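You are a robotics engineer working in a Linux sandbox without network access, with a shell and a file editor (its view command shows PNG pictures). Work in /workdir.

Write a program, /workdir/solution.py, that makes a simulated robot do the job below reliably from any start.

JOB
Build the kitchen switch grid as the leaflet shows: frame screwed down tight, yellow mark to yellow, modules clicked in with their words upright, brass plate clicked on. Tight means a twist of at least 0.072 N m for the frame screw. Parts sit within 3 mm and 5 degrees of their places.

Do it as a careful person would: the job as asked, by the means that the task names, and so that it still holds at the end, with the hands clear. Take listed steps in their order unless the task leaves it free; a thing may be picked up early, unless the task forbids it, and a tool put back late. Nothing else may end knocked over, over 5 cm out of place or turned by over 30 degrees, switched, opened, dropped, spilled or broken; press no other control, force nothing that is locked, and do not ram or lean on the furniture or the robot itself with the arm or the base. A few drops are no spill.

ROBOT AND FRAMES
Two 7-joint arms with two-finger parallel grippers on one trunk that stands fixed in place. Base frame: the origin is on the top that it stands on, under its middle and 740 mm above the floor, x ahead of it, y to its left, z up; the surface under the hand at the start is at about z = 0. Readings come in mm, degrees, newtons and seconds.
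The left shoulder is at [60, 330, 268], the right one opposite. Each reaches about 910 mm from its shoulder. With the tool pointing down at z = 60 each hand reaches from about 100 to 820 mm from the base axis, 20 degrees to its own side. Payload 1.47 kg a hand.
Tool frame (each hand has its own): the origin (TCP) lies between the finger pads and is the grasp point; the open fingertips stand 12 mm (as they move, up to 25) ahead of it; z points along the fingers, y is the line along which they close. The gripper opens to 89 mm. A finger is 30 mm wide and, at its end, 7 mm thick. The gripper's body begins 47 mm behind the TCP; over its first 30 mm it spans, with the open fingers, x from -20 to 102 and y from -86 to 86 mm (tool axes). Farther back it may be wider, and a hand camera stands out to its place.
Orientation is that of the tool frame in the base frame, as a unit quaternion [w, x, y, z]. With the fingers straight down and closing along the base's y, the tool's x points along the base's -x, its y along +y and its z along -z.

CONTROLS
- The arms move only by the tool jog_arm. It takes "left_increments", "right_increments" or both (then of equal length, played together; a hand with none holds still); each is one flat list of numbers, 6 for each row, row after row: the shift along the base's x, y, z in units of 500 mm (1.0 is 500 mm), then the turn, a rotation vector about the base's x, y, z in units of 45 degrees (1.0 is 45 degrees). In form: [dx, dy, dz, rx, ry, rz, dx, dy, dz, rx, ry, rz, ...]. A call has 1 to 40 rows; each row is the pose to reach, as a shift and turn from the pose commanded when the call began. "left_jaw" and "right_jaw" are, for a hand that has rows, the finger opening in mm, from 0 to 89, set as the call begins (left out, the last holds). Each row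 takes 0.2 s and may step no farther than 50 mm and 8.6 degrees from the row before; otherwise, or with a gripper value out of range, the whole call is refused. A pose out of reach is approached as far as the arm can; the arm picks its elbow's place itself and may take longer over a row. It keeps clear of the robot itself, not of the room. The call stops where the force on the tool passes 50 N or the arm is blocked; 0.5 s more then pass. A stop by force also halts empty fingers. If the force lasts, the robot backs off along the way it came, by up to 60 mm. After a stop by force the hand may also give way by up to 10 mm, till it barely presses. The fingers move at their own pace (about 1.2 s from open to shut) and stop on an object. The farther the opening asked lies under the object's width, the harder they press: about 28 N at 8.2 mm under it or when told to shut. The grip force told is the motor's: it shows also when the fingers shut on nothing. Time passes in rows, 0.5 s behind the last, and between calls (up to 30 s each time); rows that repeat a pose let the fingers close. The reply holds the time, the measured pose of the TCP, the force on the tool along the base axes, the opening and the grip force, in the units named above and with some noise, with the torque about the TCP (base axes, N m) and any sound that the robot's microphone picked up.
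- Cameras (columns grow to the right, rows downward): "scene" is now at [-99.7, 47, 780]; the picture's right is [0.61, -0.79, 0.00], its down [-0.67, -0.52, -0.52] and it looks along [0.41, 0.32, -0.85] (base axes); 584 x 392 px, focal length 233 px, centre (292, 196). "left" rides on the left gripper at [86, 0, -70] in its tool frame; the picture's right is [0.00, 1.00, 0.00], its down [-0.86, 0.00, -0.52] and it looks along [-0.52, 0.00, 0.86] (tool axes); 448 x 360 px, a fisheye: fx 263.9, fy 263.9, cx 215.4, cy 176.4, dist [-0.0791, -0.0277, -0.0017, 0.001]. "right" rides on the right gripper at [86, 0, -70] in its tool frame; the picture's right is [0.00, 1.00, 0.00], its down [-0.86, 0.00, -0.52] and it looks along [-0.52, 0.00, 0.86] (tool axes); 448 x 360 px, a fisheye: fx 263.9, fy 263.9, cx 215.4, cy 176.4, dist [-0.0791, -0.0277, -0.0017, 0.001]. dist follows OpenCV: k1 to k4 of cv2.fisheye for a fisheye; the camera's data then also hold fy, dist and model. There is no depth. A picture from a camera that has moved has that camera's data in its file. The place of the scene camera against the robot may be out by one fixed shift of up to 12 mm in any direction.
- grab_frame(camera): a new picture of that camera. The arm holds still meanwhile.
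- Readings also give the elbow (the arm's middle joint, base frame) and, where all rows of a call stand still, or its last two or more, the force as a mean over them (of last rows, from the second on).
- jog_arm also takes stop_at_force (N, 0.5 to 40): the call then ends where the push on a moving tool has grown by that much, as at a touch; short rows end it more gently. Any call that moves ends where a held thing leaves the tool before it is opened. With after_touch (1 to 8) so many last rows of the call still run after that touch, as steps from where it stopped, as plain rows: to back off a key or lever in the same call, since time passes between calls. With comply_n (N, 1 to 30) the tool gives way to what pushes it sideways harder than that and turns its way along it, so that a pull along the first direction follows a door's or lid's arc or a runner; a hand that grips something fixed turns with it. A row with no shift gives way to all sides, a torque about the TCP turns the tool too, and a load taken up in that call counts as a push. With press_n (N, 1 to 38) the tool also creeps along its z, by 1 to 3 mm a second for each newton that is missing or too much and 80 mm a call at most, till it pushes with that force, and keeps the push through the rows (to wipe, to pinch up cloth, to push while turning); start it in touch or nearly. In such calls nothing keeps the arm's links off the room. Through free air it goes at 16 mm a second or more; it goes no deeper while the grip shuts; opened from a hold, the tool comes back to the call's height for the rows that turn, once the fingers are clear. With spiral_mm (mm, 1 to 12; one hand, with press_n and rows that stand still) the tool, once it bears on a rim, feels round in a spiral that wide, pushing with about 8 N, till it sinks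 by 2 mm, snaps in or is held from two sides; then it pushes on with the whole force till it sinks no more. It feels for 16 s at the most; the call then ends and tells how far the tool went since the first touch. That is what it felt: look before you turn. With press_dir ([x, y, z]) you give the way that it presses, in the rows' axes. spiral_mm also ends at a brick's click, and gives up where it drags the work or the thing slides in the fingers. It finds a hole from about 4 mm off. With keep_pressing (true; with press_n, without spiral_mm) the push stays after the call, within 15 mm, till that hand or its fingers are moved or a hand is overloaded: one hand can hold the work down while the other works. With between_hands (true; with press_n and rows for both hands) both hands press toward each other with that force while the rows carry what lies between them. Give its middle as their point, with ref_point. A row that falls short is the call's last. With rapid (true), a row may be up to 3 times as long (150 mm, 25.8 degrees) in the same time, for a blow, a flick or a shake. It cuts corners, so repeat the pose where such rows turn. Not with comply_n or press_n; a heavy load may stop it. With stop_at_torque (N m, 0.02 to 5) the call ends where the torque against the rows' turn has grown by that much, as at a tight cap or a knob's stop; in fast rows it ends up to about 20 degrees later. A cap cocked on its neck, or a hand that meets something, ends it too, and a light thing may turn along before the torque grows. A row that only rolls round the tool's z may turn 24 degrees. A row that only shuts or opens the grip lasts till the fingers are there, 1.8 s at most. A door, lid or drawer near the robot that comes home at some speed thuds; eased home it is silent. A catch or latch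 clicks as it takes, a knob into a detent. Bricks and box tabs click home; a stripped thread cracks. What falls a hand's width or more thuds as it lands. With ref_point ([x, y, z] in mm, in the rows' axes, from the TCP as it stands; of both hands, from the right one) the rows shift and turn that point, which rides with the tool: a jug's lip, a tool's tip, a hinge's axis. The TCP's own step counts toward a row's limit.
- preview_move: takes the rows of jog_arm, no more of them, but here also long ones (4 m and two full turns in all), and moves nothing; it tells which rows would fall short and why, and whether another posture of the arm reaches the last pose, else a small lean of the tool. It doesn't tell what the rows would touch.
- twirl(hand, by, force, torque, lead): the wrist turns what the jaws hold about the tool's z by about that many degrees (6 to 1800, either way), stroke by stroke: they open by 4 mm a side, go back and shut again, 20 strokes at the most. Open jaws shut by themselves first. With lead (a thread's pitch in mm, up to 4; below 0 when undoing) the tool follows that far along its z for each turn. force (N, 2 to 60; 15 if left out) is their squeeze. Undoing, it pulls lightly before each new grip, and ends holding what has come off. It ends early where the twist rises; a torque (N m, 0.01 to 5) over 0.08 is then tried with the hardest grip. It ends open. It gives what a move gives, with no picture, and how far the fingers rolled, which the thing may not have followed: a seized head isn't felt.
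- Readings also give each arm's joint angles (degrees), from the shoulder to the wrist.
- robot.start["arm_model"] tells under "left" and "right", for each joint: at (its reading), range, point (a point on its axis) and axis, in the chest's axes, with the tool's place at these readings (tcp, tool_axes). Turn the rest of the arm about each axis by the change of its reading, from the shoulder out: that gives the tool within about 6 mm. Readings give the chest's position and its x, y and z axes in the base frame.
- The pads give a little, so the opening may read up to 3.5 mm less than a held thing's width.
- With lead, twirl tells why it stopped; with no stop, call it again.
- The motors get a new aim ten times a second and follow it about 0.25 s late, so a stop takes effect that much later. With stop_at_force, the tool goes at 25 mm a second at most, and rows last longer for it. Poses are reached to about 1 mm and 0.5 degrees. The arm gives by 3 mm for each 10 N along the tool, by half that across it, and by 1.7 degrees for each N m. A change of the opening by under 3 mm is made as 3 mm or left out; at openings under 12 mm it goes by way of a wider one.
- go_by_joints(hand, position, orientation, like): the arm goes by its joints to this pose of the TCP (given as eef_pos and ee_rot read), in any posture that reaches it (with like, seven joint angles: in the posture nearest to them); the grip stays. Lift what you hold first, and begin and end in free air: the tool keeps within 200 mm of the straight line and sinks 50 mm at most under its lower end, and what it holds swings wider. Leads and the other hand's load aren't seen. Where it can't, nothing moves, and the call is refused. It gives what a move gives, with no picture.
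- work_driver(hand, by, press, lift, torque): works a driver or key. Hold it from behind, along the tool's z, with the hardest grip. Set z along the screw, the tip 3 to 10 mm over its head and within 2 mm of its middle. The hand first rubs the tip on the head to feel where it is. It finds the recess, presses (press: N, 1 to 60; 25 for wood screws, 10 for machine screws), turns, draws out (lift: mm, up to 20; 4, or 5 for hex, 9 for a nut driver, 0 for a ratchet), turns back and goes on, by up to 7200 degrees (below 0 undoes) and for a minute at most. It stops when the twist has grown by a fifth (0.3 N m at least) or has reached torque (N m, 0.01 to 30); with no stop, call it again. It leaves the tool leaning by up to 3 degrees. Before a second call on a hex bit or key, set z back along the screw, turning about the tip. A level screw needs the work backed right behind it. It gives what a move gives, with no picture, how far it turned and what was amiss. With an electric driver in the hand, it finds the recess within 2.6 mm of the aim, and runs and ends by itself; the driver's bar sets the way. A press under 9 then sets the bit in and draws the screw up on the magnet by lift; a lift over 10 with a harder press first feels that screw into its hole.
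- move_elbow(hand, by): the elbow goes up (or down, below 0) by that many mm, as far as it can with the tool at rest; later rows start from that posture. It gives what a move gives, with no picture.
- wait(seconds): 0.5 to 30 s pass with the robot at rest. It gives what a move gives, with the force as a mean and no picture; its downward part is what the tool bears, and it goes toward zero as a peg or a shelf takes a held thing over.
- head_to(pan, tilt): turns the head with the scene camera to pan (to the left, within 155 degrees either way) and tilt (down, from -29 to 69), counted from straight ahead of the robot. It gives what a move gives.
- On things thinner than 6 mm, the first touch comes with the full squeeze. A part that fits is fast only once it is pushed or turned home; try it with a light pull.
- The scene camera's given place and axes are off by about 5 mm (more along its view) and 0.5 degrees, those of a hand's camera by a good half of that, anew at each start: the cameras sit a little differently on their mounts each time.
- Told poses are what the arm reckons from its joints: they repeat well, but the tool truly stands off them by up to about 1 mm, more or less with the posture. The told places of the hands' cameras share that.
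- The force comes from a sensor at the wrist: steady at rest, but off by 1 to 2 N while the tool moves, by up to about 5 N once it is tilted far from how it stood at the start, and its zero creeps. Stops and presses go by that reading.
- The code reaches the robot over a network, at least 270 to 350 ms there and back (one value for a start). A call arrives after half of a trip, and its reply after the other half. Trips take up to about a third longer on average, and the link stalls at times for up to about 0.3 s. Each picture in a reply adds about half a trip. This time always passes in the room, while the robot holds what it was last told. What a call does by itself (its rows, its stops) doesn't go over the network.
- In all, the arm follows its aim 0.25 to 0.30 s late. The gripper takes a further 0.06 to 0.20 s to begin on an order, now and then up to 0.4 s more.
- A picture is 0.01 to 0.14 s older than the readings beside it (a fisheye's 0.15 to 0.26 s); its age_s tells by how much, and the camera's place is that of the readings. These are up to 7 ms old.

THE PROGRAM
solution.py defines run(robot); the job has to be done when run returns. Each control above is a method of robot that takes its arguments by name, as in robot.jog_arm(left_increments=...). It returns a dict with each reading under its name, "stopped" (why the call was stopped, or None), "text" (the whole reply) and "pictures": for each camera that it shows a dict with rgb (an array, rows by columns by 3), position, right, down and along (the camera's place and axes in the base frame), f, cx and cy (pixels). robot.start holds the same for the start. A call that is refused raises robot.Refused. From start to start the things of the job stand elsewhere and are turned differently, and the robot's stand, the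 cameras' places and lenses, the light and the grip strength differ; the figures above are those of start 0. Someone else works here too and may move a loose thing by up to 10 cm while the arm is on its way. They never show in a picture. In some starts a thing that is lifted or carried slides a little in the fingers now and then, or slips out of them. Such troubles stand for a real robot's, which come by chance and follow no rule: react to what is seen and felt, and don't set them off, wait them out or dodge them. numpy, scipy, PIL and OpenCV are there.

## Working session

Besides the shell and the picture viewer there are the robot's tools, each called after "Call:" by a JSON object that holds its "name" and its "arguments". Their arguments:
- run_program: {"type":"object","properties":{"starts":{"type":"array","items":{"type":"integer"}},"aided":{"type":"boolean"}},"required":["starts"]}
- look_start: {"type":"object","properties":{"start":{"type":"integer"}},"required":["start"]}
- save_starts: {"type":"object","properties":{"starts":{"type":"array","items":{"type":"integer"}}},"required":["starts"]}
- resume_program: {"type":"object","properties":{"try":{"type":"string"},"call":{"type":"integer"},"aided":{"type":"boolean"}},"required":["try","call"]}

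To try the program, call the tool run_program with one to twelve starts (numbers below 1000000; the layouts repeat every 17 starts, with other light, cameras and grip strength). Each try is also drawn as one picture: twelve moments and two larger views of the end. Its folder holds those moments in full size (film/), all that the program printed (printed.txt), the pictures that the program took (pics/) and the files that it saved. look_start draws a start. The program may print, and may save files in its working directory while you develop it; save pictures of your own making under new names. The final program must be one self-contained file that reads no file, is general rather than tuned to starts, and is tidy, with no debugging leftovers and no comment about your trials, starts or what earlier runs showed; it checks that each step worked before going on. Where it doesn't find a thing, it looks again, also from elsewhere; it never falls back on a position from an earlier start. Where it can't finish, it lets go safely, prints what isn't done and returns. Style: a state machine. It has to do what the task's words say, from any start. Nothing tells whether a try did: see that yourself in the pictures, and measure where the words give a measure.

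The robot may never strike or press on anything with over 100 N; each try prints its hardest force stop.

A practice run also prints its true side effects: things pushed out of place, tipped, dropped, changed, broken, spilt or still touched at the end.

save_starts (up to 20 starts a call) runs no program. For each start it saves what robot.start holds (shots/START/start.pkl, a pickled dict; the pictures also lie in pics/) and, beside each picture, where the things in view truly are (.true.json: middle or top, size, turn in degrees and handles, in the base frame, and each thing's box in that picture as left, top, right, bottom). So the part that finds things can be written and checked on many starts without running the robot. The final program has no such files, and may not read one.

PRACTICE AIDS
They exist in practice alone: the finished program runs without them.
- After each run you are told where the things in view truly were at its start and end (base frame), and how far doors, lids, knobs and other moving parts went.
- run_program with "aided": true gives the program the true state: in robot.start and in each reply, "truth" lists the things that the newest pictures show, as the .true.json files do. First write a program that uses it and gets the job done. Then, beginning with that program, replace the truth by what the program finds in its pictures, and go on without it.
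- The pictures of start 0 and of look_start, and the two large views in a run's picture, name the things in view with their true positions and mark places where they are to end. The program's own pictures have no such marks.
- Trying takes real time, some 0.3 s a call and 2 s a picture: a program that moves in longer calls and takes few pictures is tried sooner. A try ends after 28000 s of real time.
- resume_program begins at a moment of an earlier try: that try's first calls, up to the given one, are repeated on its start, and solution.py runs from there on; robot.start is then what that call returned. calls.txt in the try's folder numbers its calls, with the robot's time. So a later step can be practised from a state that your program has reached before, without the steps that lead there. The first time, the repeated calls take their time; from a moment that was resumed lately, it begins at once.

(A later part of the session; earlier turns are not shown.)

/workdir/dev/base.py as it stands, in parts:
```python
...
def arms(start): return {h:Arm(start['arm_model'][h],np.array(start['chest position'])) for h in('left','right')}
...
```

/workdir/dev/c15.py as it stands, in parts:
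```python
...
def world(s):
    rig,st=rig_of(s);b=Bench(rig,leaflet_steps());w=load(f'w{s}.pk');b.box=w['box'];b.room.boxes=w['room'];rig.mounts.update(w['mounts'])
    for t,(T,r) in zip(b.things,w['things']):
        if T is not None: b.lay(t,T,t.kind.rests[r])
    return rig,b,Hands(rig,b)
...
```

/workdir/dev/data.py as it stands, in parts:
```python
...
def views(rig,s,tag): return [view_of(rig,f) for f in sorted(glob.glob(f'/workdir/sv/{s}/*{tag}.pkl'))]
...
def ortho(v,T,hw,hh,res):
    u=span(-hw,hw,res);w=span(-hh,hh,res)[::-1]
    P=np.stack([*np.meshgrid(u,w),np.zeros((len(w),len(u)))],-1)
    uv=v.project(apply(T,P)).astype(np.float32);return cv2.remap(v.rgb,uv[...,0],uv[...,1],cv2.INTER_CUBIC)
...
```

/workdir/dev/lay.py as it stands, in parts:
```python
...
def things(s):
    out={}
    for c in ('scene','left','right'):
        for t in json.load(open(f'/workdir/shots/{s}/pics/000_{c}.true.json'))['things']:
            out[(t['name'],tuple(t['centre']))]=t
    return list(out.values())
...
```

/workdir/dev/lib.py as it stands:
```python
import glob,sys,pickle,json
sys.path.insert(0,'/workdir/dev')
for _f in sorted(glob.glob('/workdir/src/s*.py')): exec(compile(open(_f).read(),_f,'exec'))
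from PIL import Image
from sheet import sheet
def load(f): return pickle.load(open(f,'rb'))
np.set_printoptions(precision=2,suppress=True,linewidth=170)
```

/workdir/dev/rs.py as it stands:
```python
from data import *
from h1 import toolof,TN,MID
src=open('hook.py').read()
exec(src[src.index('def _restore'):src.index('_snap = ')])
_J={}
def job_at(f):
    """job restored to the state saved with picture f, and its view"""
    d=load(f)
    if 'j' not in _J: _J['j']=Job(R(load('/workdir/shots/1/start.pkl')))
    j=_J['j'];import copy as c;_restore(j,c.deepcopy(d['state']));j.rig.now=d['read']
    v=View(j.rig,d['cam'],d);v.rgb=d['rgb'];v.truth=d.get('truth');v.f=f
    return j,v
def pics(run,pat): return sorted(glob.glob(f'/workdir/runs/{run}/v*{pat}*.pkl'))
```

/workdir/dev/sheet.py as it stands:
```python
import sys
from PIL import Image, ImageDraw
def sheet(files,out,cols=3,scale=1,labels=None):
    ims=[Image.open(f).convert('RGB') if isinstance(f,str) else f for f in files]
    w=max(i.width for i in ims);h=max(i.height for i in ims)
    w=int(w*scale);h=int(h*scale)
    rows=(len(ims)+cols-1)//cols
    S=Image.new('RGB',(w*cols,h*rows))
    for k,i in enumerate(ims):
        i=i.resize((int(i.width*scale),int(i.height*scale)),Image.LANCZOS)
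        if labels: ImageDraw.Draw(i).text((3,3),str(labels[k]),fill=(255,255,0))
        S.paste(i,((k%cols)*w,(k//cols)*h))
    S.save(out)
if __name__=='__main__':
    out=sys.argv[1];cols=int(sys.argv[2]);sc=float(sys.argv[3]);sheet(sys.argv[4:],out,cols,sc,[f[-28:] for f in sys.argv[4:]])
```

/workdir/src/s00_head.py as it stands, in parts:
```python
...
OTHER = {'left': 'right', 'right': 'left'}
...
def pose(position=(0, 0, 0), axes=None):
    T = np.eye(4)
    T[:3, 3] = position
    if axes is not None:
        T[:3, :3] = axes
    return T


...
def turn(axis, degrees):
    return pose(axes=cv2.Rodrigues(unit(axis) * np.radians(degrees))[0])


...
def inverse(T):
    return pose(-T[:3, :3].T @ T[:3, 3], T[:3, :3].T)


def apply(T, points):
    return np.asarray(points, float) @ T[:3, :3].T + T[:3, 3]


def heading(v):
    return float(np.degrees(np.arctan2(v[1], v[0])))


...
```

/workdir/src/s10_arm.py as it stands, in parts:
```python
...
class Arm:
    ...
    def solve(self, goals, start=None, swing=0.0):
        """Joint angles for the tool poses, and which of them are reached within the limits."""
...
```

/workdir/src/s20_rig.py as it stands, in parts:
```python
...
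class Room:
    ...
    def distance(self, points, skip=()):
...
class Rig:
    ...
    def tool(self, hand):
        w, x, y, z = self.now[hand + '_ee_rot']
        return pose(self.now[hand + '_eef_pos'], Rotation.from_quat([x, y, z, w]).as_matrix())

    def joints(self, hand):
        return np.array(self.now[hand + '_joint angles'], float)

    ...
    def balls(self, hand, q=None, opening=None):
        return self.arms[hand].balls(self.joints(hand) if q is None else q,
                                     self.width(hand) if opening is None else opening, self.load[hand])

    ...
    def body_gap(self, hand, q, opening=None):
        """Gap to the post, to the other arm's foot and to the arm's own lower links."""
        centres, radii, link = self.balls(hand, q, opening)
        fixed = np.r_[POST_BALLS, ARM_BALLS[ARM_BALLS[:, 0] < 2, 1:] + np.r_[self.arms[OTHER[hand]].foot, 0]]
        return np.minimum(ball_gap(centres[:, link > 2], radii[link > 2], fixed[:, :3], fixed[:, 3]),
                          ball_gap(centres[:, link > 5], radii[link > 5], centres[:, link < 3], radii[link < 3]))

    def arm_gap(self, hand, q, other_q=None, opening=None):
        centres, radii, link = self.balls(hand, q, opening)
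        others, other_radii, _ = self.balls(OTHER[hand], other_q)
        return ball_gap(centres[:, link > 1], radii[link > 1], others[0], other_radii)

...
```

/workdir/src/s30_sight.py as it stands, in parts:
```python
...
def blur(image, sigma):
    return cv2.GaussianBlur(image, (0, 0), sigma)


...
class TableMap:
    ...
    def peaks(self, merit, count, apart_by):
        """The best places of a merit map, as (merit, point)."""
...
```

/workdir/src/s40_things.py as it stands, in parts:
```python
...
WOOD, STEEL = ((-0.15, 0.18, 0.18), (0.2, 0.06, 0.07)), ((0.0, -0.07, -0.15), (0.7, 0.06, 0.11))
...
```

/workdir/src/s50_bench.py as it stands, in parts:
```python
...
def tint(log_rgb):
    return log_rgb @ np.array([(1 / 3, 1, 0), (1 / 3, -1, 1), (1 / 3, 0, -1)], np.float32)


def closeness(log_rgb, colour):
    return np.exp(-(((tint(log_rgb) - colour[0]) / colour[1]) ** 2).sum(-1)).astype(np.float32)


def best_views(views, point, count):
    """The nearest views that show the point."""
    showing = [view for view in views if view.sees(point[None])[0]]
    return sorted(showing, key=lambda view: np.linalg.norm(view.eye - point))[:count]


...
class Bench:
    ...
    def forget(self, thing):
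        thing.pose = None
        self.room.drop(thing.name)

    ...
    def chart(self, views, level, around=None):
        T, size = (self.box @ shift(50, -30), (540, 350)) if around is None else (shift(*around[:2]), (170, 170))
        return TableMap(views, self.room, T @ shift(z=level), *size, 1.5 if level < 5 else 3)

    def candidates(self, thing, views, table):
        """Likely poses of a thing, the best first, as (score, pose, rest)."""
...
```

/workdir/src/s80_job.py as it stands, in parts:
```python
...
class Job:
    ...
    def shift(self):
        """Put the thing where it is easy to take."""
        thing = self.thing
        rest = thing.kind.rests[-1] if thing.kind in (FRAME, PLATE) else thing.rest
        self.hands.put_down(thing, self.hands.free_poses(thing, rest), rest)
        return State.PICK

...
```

View /workdir/dev/a.png

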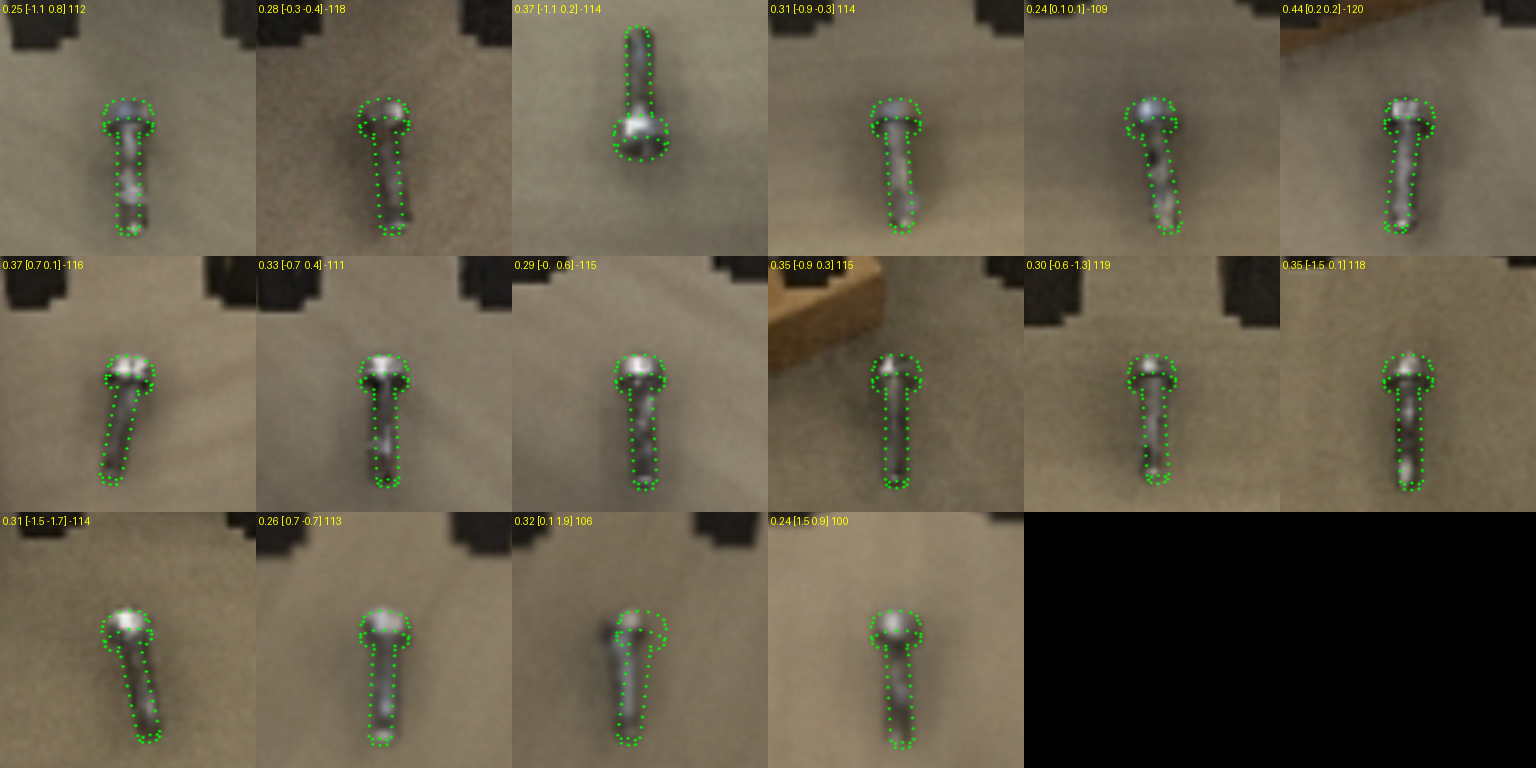

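```bash
cd /workdir/dev; cat c15.py | head -40; cat > h4.py <<'E'
from rs import *
def gaps(j,h):
    r=j.rig;q=r.joints(h)
    c,rad,link=r.balls(h);o,orad,ol=r.balls(OTHER[h])
    D=np.linalg.norm(c[0][:,None]-o[0][None],axis=2)-rad[:,None]-orad;D[link==8]=999;D[:,ol==8]=999;i,k=np.unravel_index(D.argmin(),D.shape)
    return r.body_gap(h,q),r.arm_gap(h,q),link[i],ol[k],D.min()
j,v=job_at(pics('027_start1','pick_neon')[0]);r=j.rig;q=r.joints('left');T=r.tool('left')
for z in (100,56,25):
    G=T.copy();G[2,3]=z;q2,ok=r.arms['left'].solve([G],q);r.now=dict(r.now);r.now['left_joint angles']=q2[0];print(z,q2,gaps(j,'left'))
j,v=job_at(pics('027_start5','fit_hob')[1]);r=j.rig;q=r.joints('left');T=r.tool('left')
for z in (123,106,91):
    G=T.copy();G[2,3]=z;q2,ok=r.arms['left'].solve([G],q);r.now=dict(r.now);r.now['left_joint angles']=q2[0];print(z,q2,gaps(j,'left'))
E
python3 h4.py; python3 c15.py 12 2>&1 | tail -20
```

```text
from c14 import *
def world(s):
    rig,st=rig_of(s);b=Bench(rig,leaflet_steps());w=load(f'w{s}.pk');b.box=w['box'];b.room.boxes=w['room'];rig.mounts.update(w['mounts'])
    for t,(T,r) in zip(b.things,w['things']):
        if T is not None: b.lay(t,T,t.kind.rests[r])
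    return rig,b,Hands(rig,b)
def desc(t,g):
    T=t.pose@g.tool;return f"{g.use}{g.width:.0f}/{g.opening} lean{np.degrees(np.arccos(-T[2,2])):.0f}"
if __name__=='__main__':
  for s in map(int,sys.argv[1:]):
    t0=time.process_time();rig,b,H=world(s);out=str(s)
    for t in b.things:
        if t.pose is None: continue
        r=None
        for hand,g,run in itertools.islice(H.ranked(t,t.pose,t.rest),8):
            gap=max(rig.arm_gap(hand,run,q,g.opening).min() for q in PARKS)
            if gap>SELF_GAP: r=(hand,g,gap);break
        if r is None: out+=f' | {t.name} NONE {t.last[:2].round()}'
        elif g.use=='shift' or g.cost>2.5 or gap<30: out+=f' | {t.name} {hand[0]} {desc(t,g)} {gap:.0f}'
        if t.kind is not DRIVER: b.forget(t)
    print(out,round(time.process_time()-t0),flush=True)
100 [[ 80.7   26.73   1.4  102.98  -0.7   50.43  79.54]] (array([21.73]), array([21.73]), np.float64(7.0), np.float64(0.0), np.float64(21.72733265439618))
56 [[ 80.68  31.     1.4  104.37  -0.9   44.78  79.66]] (array([21.9]), array([21.9]), np.float64(7.0), np.float64(0.0), np.float64(21.902945889971747))
25 [[ 80.66  34.41   1.4  104.7   -1.07  41.03  79.77]] (array([21.78]), array([21.78]), np.float64(7.0), np.float64(0.0), np.float64(21.776301027950282))
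123 [[ 39.35  -0.79   2.7  136.69   0.06  44.09 132.32]] (array([252.45]), array([43.69]), np.float64(7.0), np.float64(7.0), np.float64(43.68636300375539))
106 [[ 39.35   1.25   2.7  137.64  -0.09  41.1  132.43]] (array([249.21]), array([39.01]), np.float64(6.0), np.float64(7.0), np.float64(39.006073770836196))
91 [[ 39.34   3.19   2.7  138.35  -0.24  38.46 132.54]] (array([247.16]), array([31.89]), np.float64(6.0), np.float64(7.0), np.float64(31.894722771820753))
12 | oven switch NONE [ 398. -200.] | hob switch NONE [215. -17.] | right fuse r pass36/52 lean15 468 10
```

```bash
cd /workdir; grep -rl preview_move --include=*.py --include=*.txt . | head; grep -rh -i "preview" runs/*/printed.txt runs/*/log.txt 2>/dev/null | head -5 | cut -c1-400; cd dev; cat > h5.py <<'E'
from c15 import *
s=int(sys.argv[1]);rig,b,H=world(s);V=views(rig,s,'survey')
ims=[]
for n in sys.argv[2:]:
    t=[t for t in b.things if n in t.name][0]
    v=best_views(V,t.last,1)[0]
    ims.append(Image.fromarray(ortho(v,shift(*t.last[:2],12)@turn(Z,-90),110,110,0.45)))
    print(t.name,t.last,heading(t.pose[:3,2]),[(k,round(float(min(np.linalg.norm(np.maximum(np.abs((t.last-T[:3,3])@T[:3,:3])-h,0)) for T,h in bx)))) for k,bx in b.room.boxes.items() if min(np.linalg.norm(np.maximum(np.abs((t.last-T[:3,3])@T[:3,:3])-h,0)) for T,h in bx)<70])
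sheet(ims,'a.png',3,1)
E
python3 h5.py 12 oven hob
```

```text
./dev/e14.py
./runs/021_start1/calls.txt
./runs/021_start1/solution.py
oven switch [ 397.51 -200.11   12.52] 126.83669518923546 [('box', 28), ('block', 26), ('oven switch', 0)]
hob switch [214.97 -16.64  12.59] -125.42911257851189 [('box', 24), ('hob switch', 0), ('fridge switch', 64)]
```

View /workdir/dev/a.png

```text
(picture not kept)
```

```bash
cd /workdir; grep -n -B2 -A4 preview_move dev/e14.py | cut -c1-220 | head -30; ls runs/021_start1 | head -20; grep -i -h -m6 "row\|reach" runs/021_start1/printed.txt runs/021_start1/*.log runs/021_start1/log.txt 2>/dev/null | cut -c1-420; cat dev/m1.py
```

```text
1-def pv(b,h,p,R):
2-    p0,R0=b.pose(h);rv=np.degrees(Rot.from_matrix(R@R0.T).as_rotvec())
3:    r=b.r.preview_move(**{h+'_increments':[float(v) for v in list((np.array(p)-p0)/500)+list(rv/45)]})
4-    print('PV',p,{k:v for k,v in r.items() if k in('stopped','text')},list(r))
5-def run(robot):
6-    b=B(robot);h='left'
7-    b.move(h,[340.5,50,110],jaw=0,hold=6)
009_done.pkl
010_side.pkl
016_post.pkl
018_post.pkl
022_neon.pkl
024_neon.pkl
026_sc.pkl
calls.txt
film
film.png
pics
printed.txt
solution.py
2 touch l [340.4, 50.4, 97.5] [-0.1  0.4 12.5] F [-0.9, 0.1, 0.2] T [0.07, 0.0, 0.01] w 0.0 20.9 stopped in row 9 (left hand): the force on the tool changed by as much 
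PV [65, -45, 24] {'stopped': None, 'text': "right hand would fall short: row 1 (row 1: the arm would meet the robot's body; short by 66.0 mm and 63.0 degrees; no clear posture reaches the last pose from here)"} ['stopped', 'text', 'right hand would fall short', 'truth', 'pictures']
PV [65, -45, 24] {'stopped': None, 'text': "right hand would fall short: row 1 (row 1: the arm would meet the robot's body; short by 130.0 mm and 24.0 degrees; no clear posture reaches the last pose from here; it does with the tool turned by [-5.0, 30.0, 0.0] degrees about the base axes)"} ['stopped', 'text', 'right hand would fall short', 'truth', 'pictures']
PV [65, -45, 24] {'stopped': None, 'text': "right hand would fall short: row 1 (row 1: the arm would meet the robot's body; short by 52.0 mm and 55.0 degrees; another posture of the arm reaches the last pose)"} ['stopped', 'text', 'right hand would fall short', 'truth', 'pictures']
PV [20, -60, 24] {'stopped': None, 'text': "right hand would fall short: row 1 (row 1: the arm would meet the robot's body; short by 80.0 mm and 76.0 degrees; no clear posture reaches the last pose from here; it does with the tool turned by [21.0, -21.0, 0.0] degrees about the base axes)"} ['stopped', 'text', 'right hand would fall short', 'truth', 'pictures']
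PV [139, -233, 26] {'stopped': None, 'text': 'left hand would fall short: row 1 (row 1: the arm would meet the other arm; short by 70.0 mm and 0.0 degrees; no clear posture reaches the last pose from here)'} ['stopped', 'text', 'left hand would fall short', 'truth', 'pictures']
from c15 import *
import lib
class Mock:
    class Refused(Exception): pass
    def __init__(s,n):
        s.start=load(f'/workdir/shots/{n}/start.pkl');s.now=dict(s.start)
        s.A={h:Arm(s.start['arm_model'][h],np.array(s.start['chest position'])) for h in HANDS};s.n=0;s.want=0;s.go=0;s.min={}
    def q(s,h): return np.array(s.now[h+'_joint angles'])
    def set(s,h,q):
        T=s.A[h].tcp(q);x,y,z,w=Rotation.from_matrix(T[:3,:3]).as_quat();s.now=dict(s.now);s.n+=1
        s.now.update({h+'_eef_pos':list(T[:3,3]),h+'_ee_rot':[w,x,y,z],h+'_joint angles':list(q),'stopped':None,'text':'snap','t':s.n});return s.now
    def go_by_joints(s,hand,position,orientation,like): s.go+=1;return s.set(hand,np.array(like))
    def jog_arm(s,**k):
        h='left' if 'left_increments' in k else 'right';r=np.array(k[h+'_increments'][-6:]);T=s.A[h].tcp(s.q(h))
        G=pose(T[:3,3]+r[:3]*500,cv2.Rodrigues(np.radians(r[3:]*45))[0]@T[:3,:3]);q,ok=s.A[h].solve([G],s.q(h))
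        if not ok[0]: print('   jog unreachable',h,G[:3,3],q[0].round())
        s.set(h,q[0])
        if h+'_jaw' in k: s.now[h+'_grip_width']=k[h+'_jaw'] or s.want;s.want=0
        return s.now
    def twirl(s,hand,**k): return dict(s.now,stopped='twist')
    def work_driver(s,hand,**k): s.jog_arm(**{hand+'_increments':[0,0,-10/500,0,0,0]});return dict(s.now,stopped='twist')
    def wait(s,**k): return s.now
class FV:
    def __init__(s,rig,c): s.camera=c
Bench.snap=lambda self,c:FV(self.rig,c)
Bench.confirm=lambda self,t,v:bool(v)
Bench.measure_held=lambda self,t,v,o:([pose()]*len(v),(o and len(v)<2 and print('   no side view',t.name)))[0]
import builtins
G=Bench.__init__.__globals__
G['word_below']=lambda v,T:1;G['fit']=lambda sh,v,T,*a:T;G['likeness']=lambda *a:[1]
_c=Hands.close_on
def c(self,h,g,n): self.rig.robot.want=g.width;_c(self,h,g,n)
Hands.close_on=c
def nofind(self,t): raise Trouble('find')
Bench.find=nofind
for s in map(int,sys.argv[1:]):
    t0=time.process_time();m=Mock(s);j=Job(m);b=j.bench;w=load(f'w{s}.pk');b.box=w['box'];b.room.boxes=w['room'];j.surveyed=True
    for t,(T,r) in zip(b.things,w['things']):
        if T is not None: b.lay(t,T,t.kind.rests[r])
    if s in(6,11): t=b.things[2];b.lay(t,flat(*min(tt(s,'frame screw'),key=lambda u:-np.linalg.norm(u['centre'][:2]-b.things[1].last[:2]))['centre'][:2],30)@SCREW.rests[0].pose,SCREW.rests[0])
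    print('layout',s);j.run(State.NEXT);print('  calls',m.n,'go',m.go,'cpu',round(time.process_time()-t0),flush=True)
```

```bash
cd /workdir/dev; cat c14.py; python3 c14.py 6 11 2>&1 | cut -c1-600
```

```text
from data import *
def tpart(t,kind):
    if kind is MODULE: return flat(*t['centre'][:2],t['yaw']+180)@shift(3.5)@kind.rests[0].pose
    if kind is DRIVER: return flat(*t['centre'][:2],t['yaw']+180)@shift(-102)@kind.rests[0].pose
    return tpose(t)@kind.rests[0].pose
KEY={'frame':'grid frame','left screw':'frame screw','right screw':'frame screw','screwdriver':'driver','brass plate':'brass'}
def key(t): return KEY.get(t.name) or [w for w in('oven','hob','fridge','neon','fuse') if w in t.name][0]
if __name__=='__main__':
  for s in (map(int,sys.argv[1:]) if sys.argv[1:] else range(17)):
    t0=time.process_time();rig,st=rig_of(s);b=Bench(rig,leaflet_steps());ok=b.spot_box(start_views(rig,st)[0])
    L=tpose(tt(s,'leaflet')[0])@shift(0,-96);e0=err(b.leaflet,L)[[0,1,5]]
    V=views(rig,s,'survey')+views(rig,s,'box');b.calibrate(V);b.survey(V)
    out=f"{s} {ok} box {err(b.box,tbox(s))[[0,1,5]].round(1)} leaf {e0.round()} {err(b.leaflet,L)[[0,1,5]].round()}"
    for t in b.things:
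        if t.pose is None: out+=f' | {t.name} MISSING';continue
        tr=min(tt(s,key(t)),key=lambda u:np.linalg.norm(u['centre'][:2]-t.last[:2]));r=t.kind.rests[0].pose
        if t.kind is SCREW:
            d=np.linalg.norm(tr['centre'][:2]-t.last[:2])
            if d>6: out+=f' | {t.name} {d:.0f}'
            continue
        e=err(t.pose@inverse(t.rest.pose),tpart(tr,t.kind)@inverse(r))[[0,1,5]]
        if t.kind is PLATE: e[2]=wrap(e[2],180)
        if t.rest is not t.kind.rests[0] or np.abs(e).max()>4: out+=f' | {t.name} r{t.kind.rests.index(t.rest)} {e.round()}'
    if 'block' not in b.room.boxes or np.linalg.norm(b.room.boxes['block'][0][0][:2,3]-tt(s,'screw block')[0]['centre'][:2])>4: out+=' | block'
    print(out,round(time.process_time()-t0),flush=True)
    pickle.dump(dict(box=b.box,room=b.room.boxes,things=[(t.pose,t.kind.rests.index(t.rest) if t.rest else 0) for t in b.things],mounts=rig.mounts),open(f'w{s}.pk','wb'))
6 True box [ 0.3  0.5 -0. ] leaf [-2. 12.  0.] [ 2.  2. -0.] | right screw 53 | screwdriver r0 [ 4.  3. -1.] 22
11 True box [ 0.5  0.1 -0.1] leaf [ 4.  6. -0.] [ 2.  5. -0.] | right screw MISSING | oven switch r0 [ -3. -17. -81.] 21
```

```bash
cd /workdir/dev; cat > h6.py <<'E'
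from c15 import *
ims=[];lab=[]
for s in (6,11):
    rig,b,H=world(s);V=views(rig,s,'survey')+views(rig,s,'box')
    for t in b.things[1:3]: b.forget(t)
    tab=b.chart(V,3);t=b.things[1]
    print(s,[(round(sc,4),apply(T,(0,0,-6))[:2].round()) for sc,T,r in b.candidates(t,V,tab)],[q['centre'] for q in tt(s,'frame screw')])
    al=closeness(tab.colour,STEEL)*(tab.weight>0.02);m=b.room.distance(tab.points)>2;al*=m
    print([(round(a,2),p[:2].round()) for a,p in tab.peaks(blur(al,2)-blur(al,6),5,22)])
    for q in tt(s,'frame screw'):
        p=np.array(q['centre'])
        v=best_views(V,p,1)[0];ims.append(Image.fromarray(ortho(v,shift(*p)@b.box@shift(*-inverse(pose(axes=b.box[:3,:3]))[:3,:3]@b.box[:3,3]),60,60,0.35)));lab.append(str(s))
        i,k=np.unravel_index(np.linalg.norm(tab.points-p,axis=2).argmin(),al.shape)
        c=np.dstack([al,(~m)*.4,closeness(tab.colour,STEEL)])[max(0,i-40):i+40,k-40:k+40][::-1]
        ims.append(Image.fromarray(np.uint8(255*c)).resize((343,343)));lab.append('')
sheet(ims,'a.png',4,1,lab)
E
python3 h6.py
```

```text
6 [(np.float64(0.0125), array([ 270., -313.])), (np.float64(0.01), array([ 110., -292.])), (np.float64(0.0039), array([ 127., -240.]))] [[270.0, -315.0, 3.0], [130.0, -243.0, 3.0]]
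[(0.33, array([ 268., -309.])), (0.17, array([ 121., -246.])), (0.16, array([46., 73.])), (0.16, array([ 116., -294.])), (0.1, array([188.,  54.]))]
11 [(np.float64(0.0125), array([499.,  11.]))] [[312.0, -180.0, 3.0], [496.0, 11.0, 3.0]]
[(0.18, array([503.,  17.])), (0.13, array([44., 75.])), (0.09, array([ 47., -96.])), (0.08, array([ 314., -183.])), (0.05, array([488.,   1.]))]
```

View /workdir/dev/a.png

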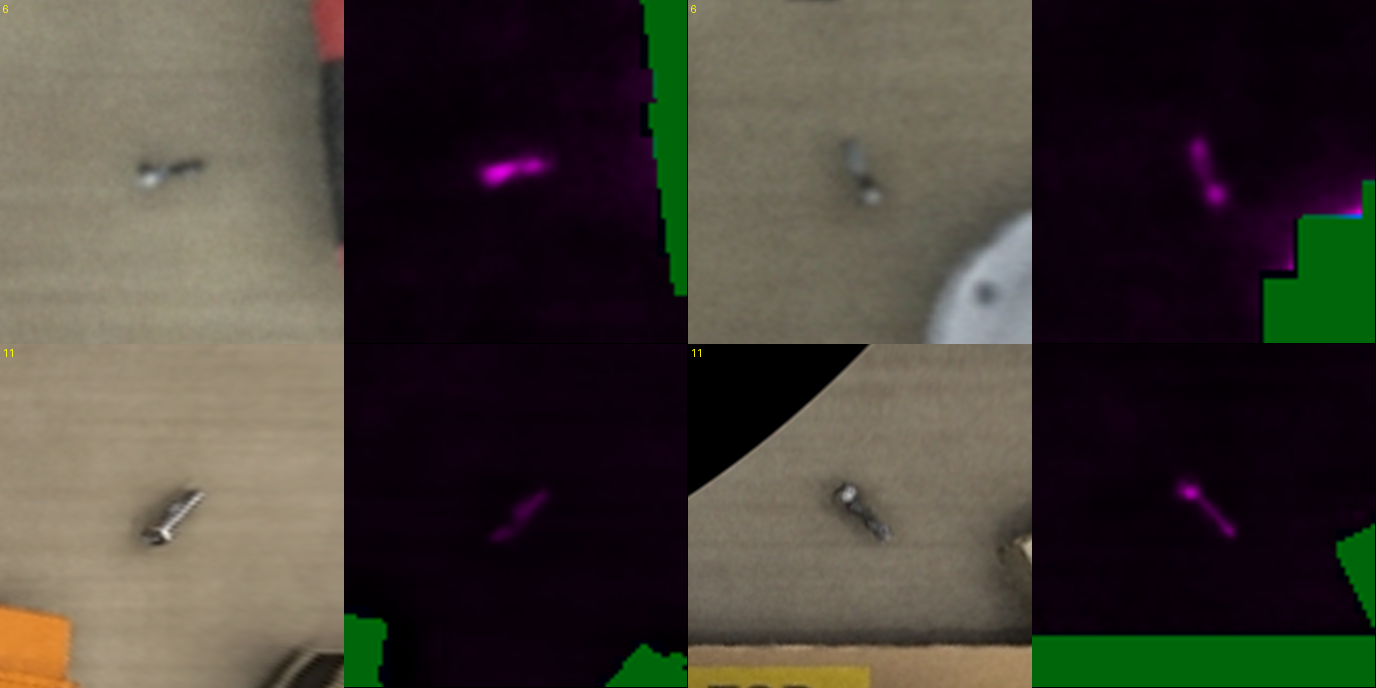

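```bash
cd /workdir/dev; cat > h7.py <<'E'
from c15 import *
out={}
for s in range(17):
    rig,b,H=world(s);V=views(rig,s,'survey')+views(rig,s,'box')
    for t in b.things[1:3]: b.forget(t)
    tab=b.chart(V,3)
    out[s]=dict(colour=tab.colour.astype(np.float16),weight=tab.weight.astype(np.float16),dist=b.room.distance(tab.points).astype(np.float16),points=tab.points[...,:2].astype(np.float32),truth=[q['centre'] for q in tt(s,'frame screw')])
pickle.dump(out,open('maps.pk','wb'))
E
python3 h7.py; cat > h8.py <<'E'
from lib import *
M=load('maps.pk')
def ring(r0,r1):
    y,x=np.indices((2*r1+1,)*2)-r1;k=((np.hypot(x,y)>=r0)&(np.hypot(x,y)<=r1)).astype(np.float32);return k/k.sum()
def test(name,f):
    res=[]
    for s,d in M.items():
        c=d['colour'].astype(np.float32);ok=(d['weight']>0.02);m=f(c,ok,d['dist'].astype(np.float32)).copy();P=d['points'];tv=[]
        for q in d['truth']:
            D=np.linalg.norm(P-q[:2],axis=2);tv.append(m[D<9].max());m[D<22]=-1
        i=np.unravel_index(m.argmax(),m.shape);res.append((min(tv)/m.max(),s,round(float(min(tv)),2),round(float(m.max()),2),P[i].round().astype(int).tolist()))
    res.sort();print(name,np.round([r[0] for r in res[:9]],1),res[0][1:],res[1][1:],res[2][1:])
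def base(c,ok,dist):
    a=closeness(c,STEEL)*ok*(dist>2);return blur(a,2)-blur(a,6)
test('base',base)
for col in (STEEL,((-0.1,-0.06,-0.12),(0.7,0.07,0.1)),((-0.15,-0.05,-0.11),(0.6,0.08,0.11))):
  for k in (1,2):
    for mg in (2,6):
        def f(c,ok,dist):
            a=closeness(c,col)*ok;return (blur(a*(dist>mg),2)-k*blur(a,6)+(k-1)*np.median(a))
        test(f'unmasked {col[0]} {k} {mg}',f)
for k in (1,2,3):
  for wb in (0,0.15,0.3):
    def f(c,ok,dist):
        t=tint(c);a=np.clip(-t[...,1]-t[...,2]+wb*np.abs(t[...,0]),0,0.3).astype(np.float32)*ok/0.3
        return (blur(a,2)-k*cv2.filter2D(a,-1,ring(11,15)))*(dist>4)
    test(f'lin {k} {wb}',f)
E
python3 h8.py
```

```text
base [0.6 0.7 0.7 0.8 0.8 0.9 1.  1.  1. ] (9, 0.22, 0.39, [661, 143]) (11, 0.08, 0.13, [44, 75]) (0, 0.19, 0.26, [-89, -11])
unmasked (0.0, -0.07, -0.15) 1 2 [0.6 0.7 0.7 0.8 0.8 0.9 1.  1.  1. ] (9, 0.22, 0.39, [661, 143]) (11, 0.08, 0.13, [44, 75]) (0, 0.19, 0.26, [-89, -11])
unmasked (0.0, -0.07, -0.15) 1 6 [0.6 0.7 0.7 0.9 0.9 1.  1.  1.  1. ] (9, 0.22, 0.39, [661, 143]) (11, 0.08, 0.13, [44, 75]) (0, 0.19, 0.26, [-89, -11])
unmasked (0.0, -0.07, -0.15) 2 2 [0.3 0.7 0.8 0.8 0.8 0.9 0.9 1.3 1.3] (15, 0.04, 0.14, [19, 48]) (14, 0.14, 0.19, [48, -39]) (13, 0.11, 0.15, [48, -48])
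unmasked (0.0, -0.07, -0.15) 2 6 [0.5 0.8 0.9 0.9 0.9 0.9 1.3 1.3 1.4] (15, 0.04, 0.09, [50, -84]) (11, 0.05, 0.06, [44, 75]) (9, 0.15, 0.17, [661, 143])
unmasked (-0.1, -0.06, -0.12) 1 2 [0.7 0.8 0.8 0.8 0.9 0.9 1.  1.  1. ] (11, 0.17, 0.24, [44, 75]) (9, 0.33, 0.4, [661, 143]) (4, 0.29, 0.36, [48, -48])
unmasked (-0.1, -0.06, -0.12) 1 6 [0.7 0.8 0.9 0.9 1.  1.  1.  1.  1. ] (11, 0.17, 0.24, [44, 75]) (9, 0.33, 0.4, [661, 143]) (15, 0.26, 0.29, [45, 78])
unmasked (-0.1, -0.06, -0.12) 2 2 [0.1 0.7 0.7 0.7 0.7 0.8 0.8 0.8 1. ] (15, 0.02, 0.19, [19, 48]) (3, 0.12, 0.18, [45, -51]) (14, 0.19, 0.27, [48, -39])
unmasked (-0.1, -0.06, -0.12) 2 6 [0.1 0.7 0.7 0.9 0.9 0.9 1.  1.1 1.2] (15, 0.02, 0.15, [50, -84]) (11, 0.1, 0.14, [625, 208]) (3, 0.12, 0.16, [45, -51])
unmasked (-0.15, -0.05, -0.11) 1 2 [0.8 0.8 0.8 0.8 0.8 0.9 0.9 1.  1. ] (11, 0.22, 0.28, [44, 75]) (15, 0.24, 0.31, [42, 80]) (3, 0.28, 0.34, [45, -51])
unmasked (-0.15, -0.05, -0.11) 1 6 [0.8 0.8 0.9 0.9 1.  1.  1.  1.  1. ] (11, 0.22, 0.28, [44, 75]) (15, 0.24, 0.31, [42, 80]) (3, 0.28, 0.31, [45, -51])
unmasked (-0.15, -0.05, -0.11) 2 2 [0.  0.3 0.3 0.4 0.4 0.4 0.5 0.5 0.5] (15, 0.0, 0.23, [19, 48]) (6, 0.06, 0.2, [-39, 363]) (3, 0.08, 0.25, [632, 208])
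unmasked (-0.15, -0.05, -0.11) 2 6 [0.  0.3 0.3 0.4 0.4 0.4 0.5 0.5 0.6] (15, 0.0, 0.22, [599, 740]) (6, 0.06, 0.2, [-39, 363]) (3, 0.08, 0.25, [632, 208])
lin 1 0 [0.4 0.6 0.8 0.9 0.9 0.9 0.9 1.  1. ] (0, 0.26, 0.62, [-77, -13]) (9, 0.29, 0.45, [661, 143]) (11, 0.19, 0.24, [46, 74])
lin 1 0.15 [0.4 0.7 0.8 0.8 0.8 0.8 0.8 0.9 0.9] (0, 0.33, 0.79, [-76, -13]) (9, 0.38, 0.5, [661, 143]) (4, 0.36, 0.46, [249, 233])
lin 1 0.3 [0.5 0.6 0.7 0.7 0.7 0.8 0.8 0.8 0.8] (0, 0.42, 0.77, [-76, -13]) (12, 0.47, 0.77, [416, -219]) (3, 0.45, 0.68, [496, 57])
lin 2 0 [0.5 0.6 0.7 0.8 0.8 0.8 0.9 0.9 1. ] (0, 0.24, 0.5, [-76, -11]) (9, 0.27, 0.42, [661, 143]) (15, 0.16, 0.22, [50, -85])
lin 2 0.15 [0.5 0.6 0.7 0.8 0.9 0.9 0.9 1.1 1.1] (0, 0.3, 0.62, [-76, -11]) (15, 0.17, 0.29, [50, -85]) (3, 0.28, 0.39, [497, 57])
lin 2 0.3 [0.5 0.6 0.6 0.7 0.7 0.8 0.8 0.9 0.9] (15, 0.2, 0.39, [421, 82]) (3, 0.37, 0.6, [497, 57]) (12, 0.45, 0.7, [416, -219])
lin 3 0 [0.4 0.6 0.7 0.7 0.8 0.8 0.8 0.9 1. ] (15, 0.08, 0.21, [50, -85]) (0, 0.22, 0.39, [-76, -11]) (9, 0.26, 0.39, [661, 143])
lin 3 0.15 [0.2 0.6 0.6 0.7 0.9 0.9 1.  1.2 1.2] (15, 0.05, 0.27, [50, -85]) (0, 0.26, 0.46, [-76, -11]) (3, 0.22, 0.36, [497, 55])
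lin 3 0.3 [0.1 0.5 0.6 0.7 0.7 0.8 0.8 0.8 0.9] (15, 0.04, 0.32, [50, -87]) (3, 0.3, 0.54, [497, 55]) (9, 0.26, 0.42, [661, 143])
```

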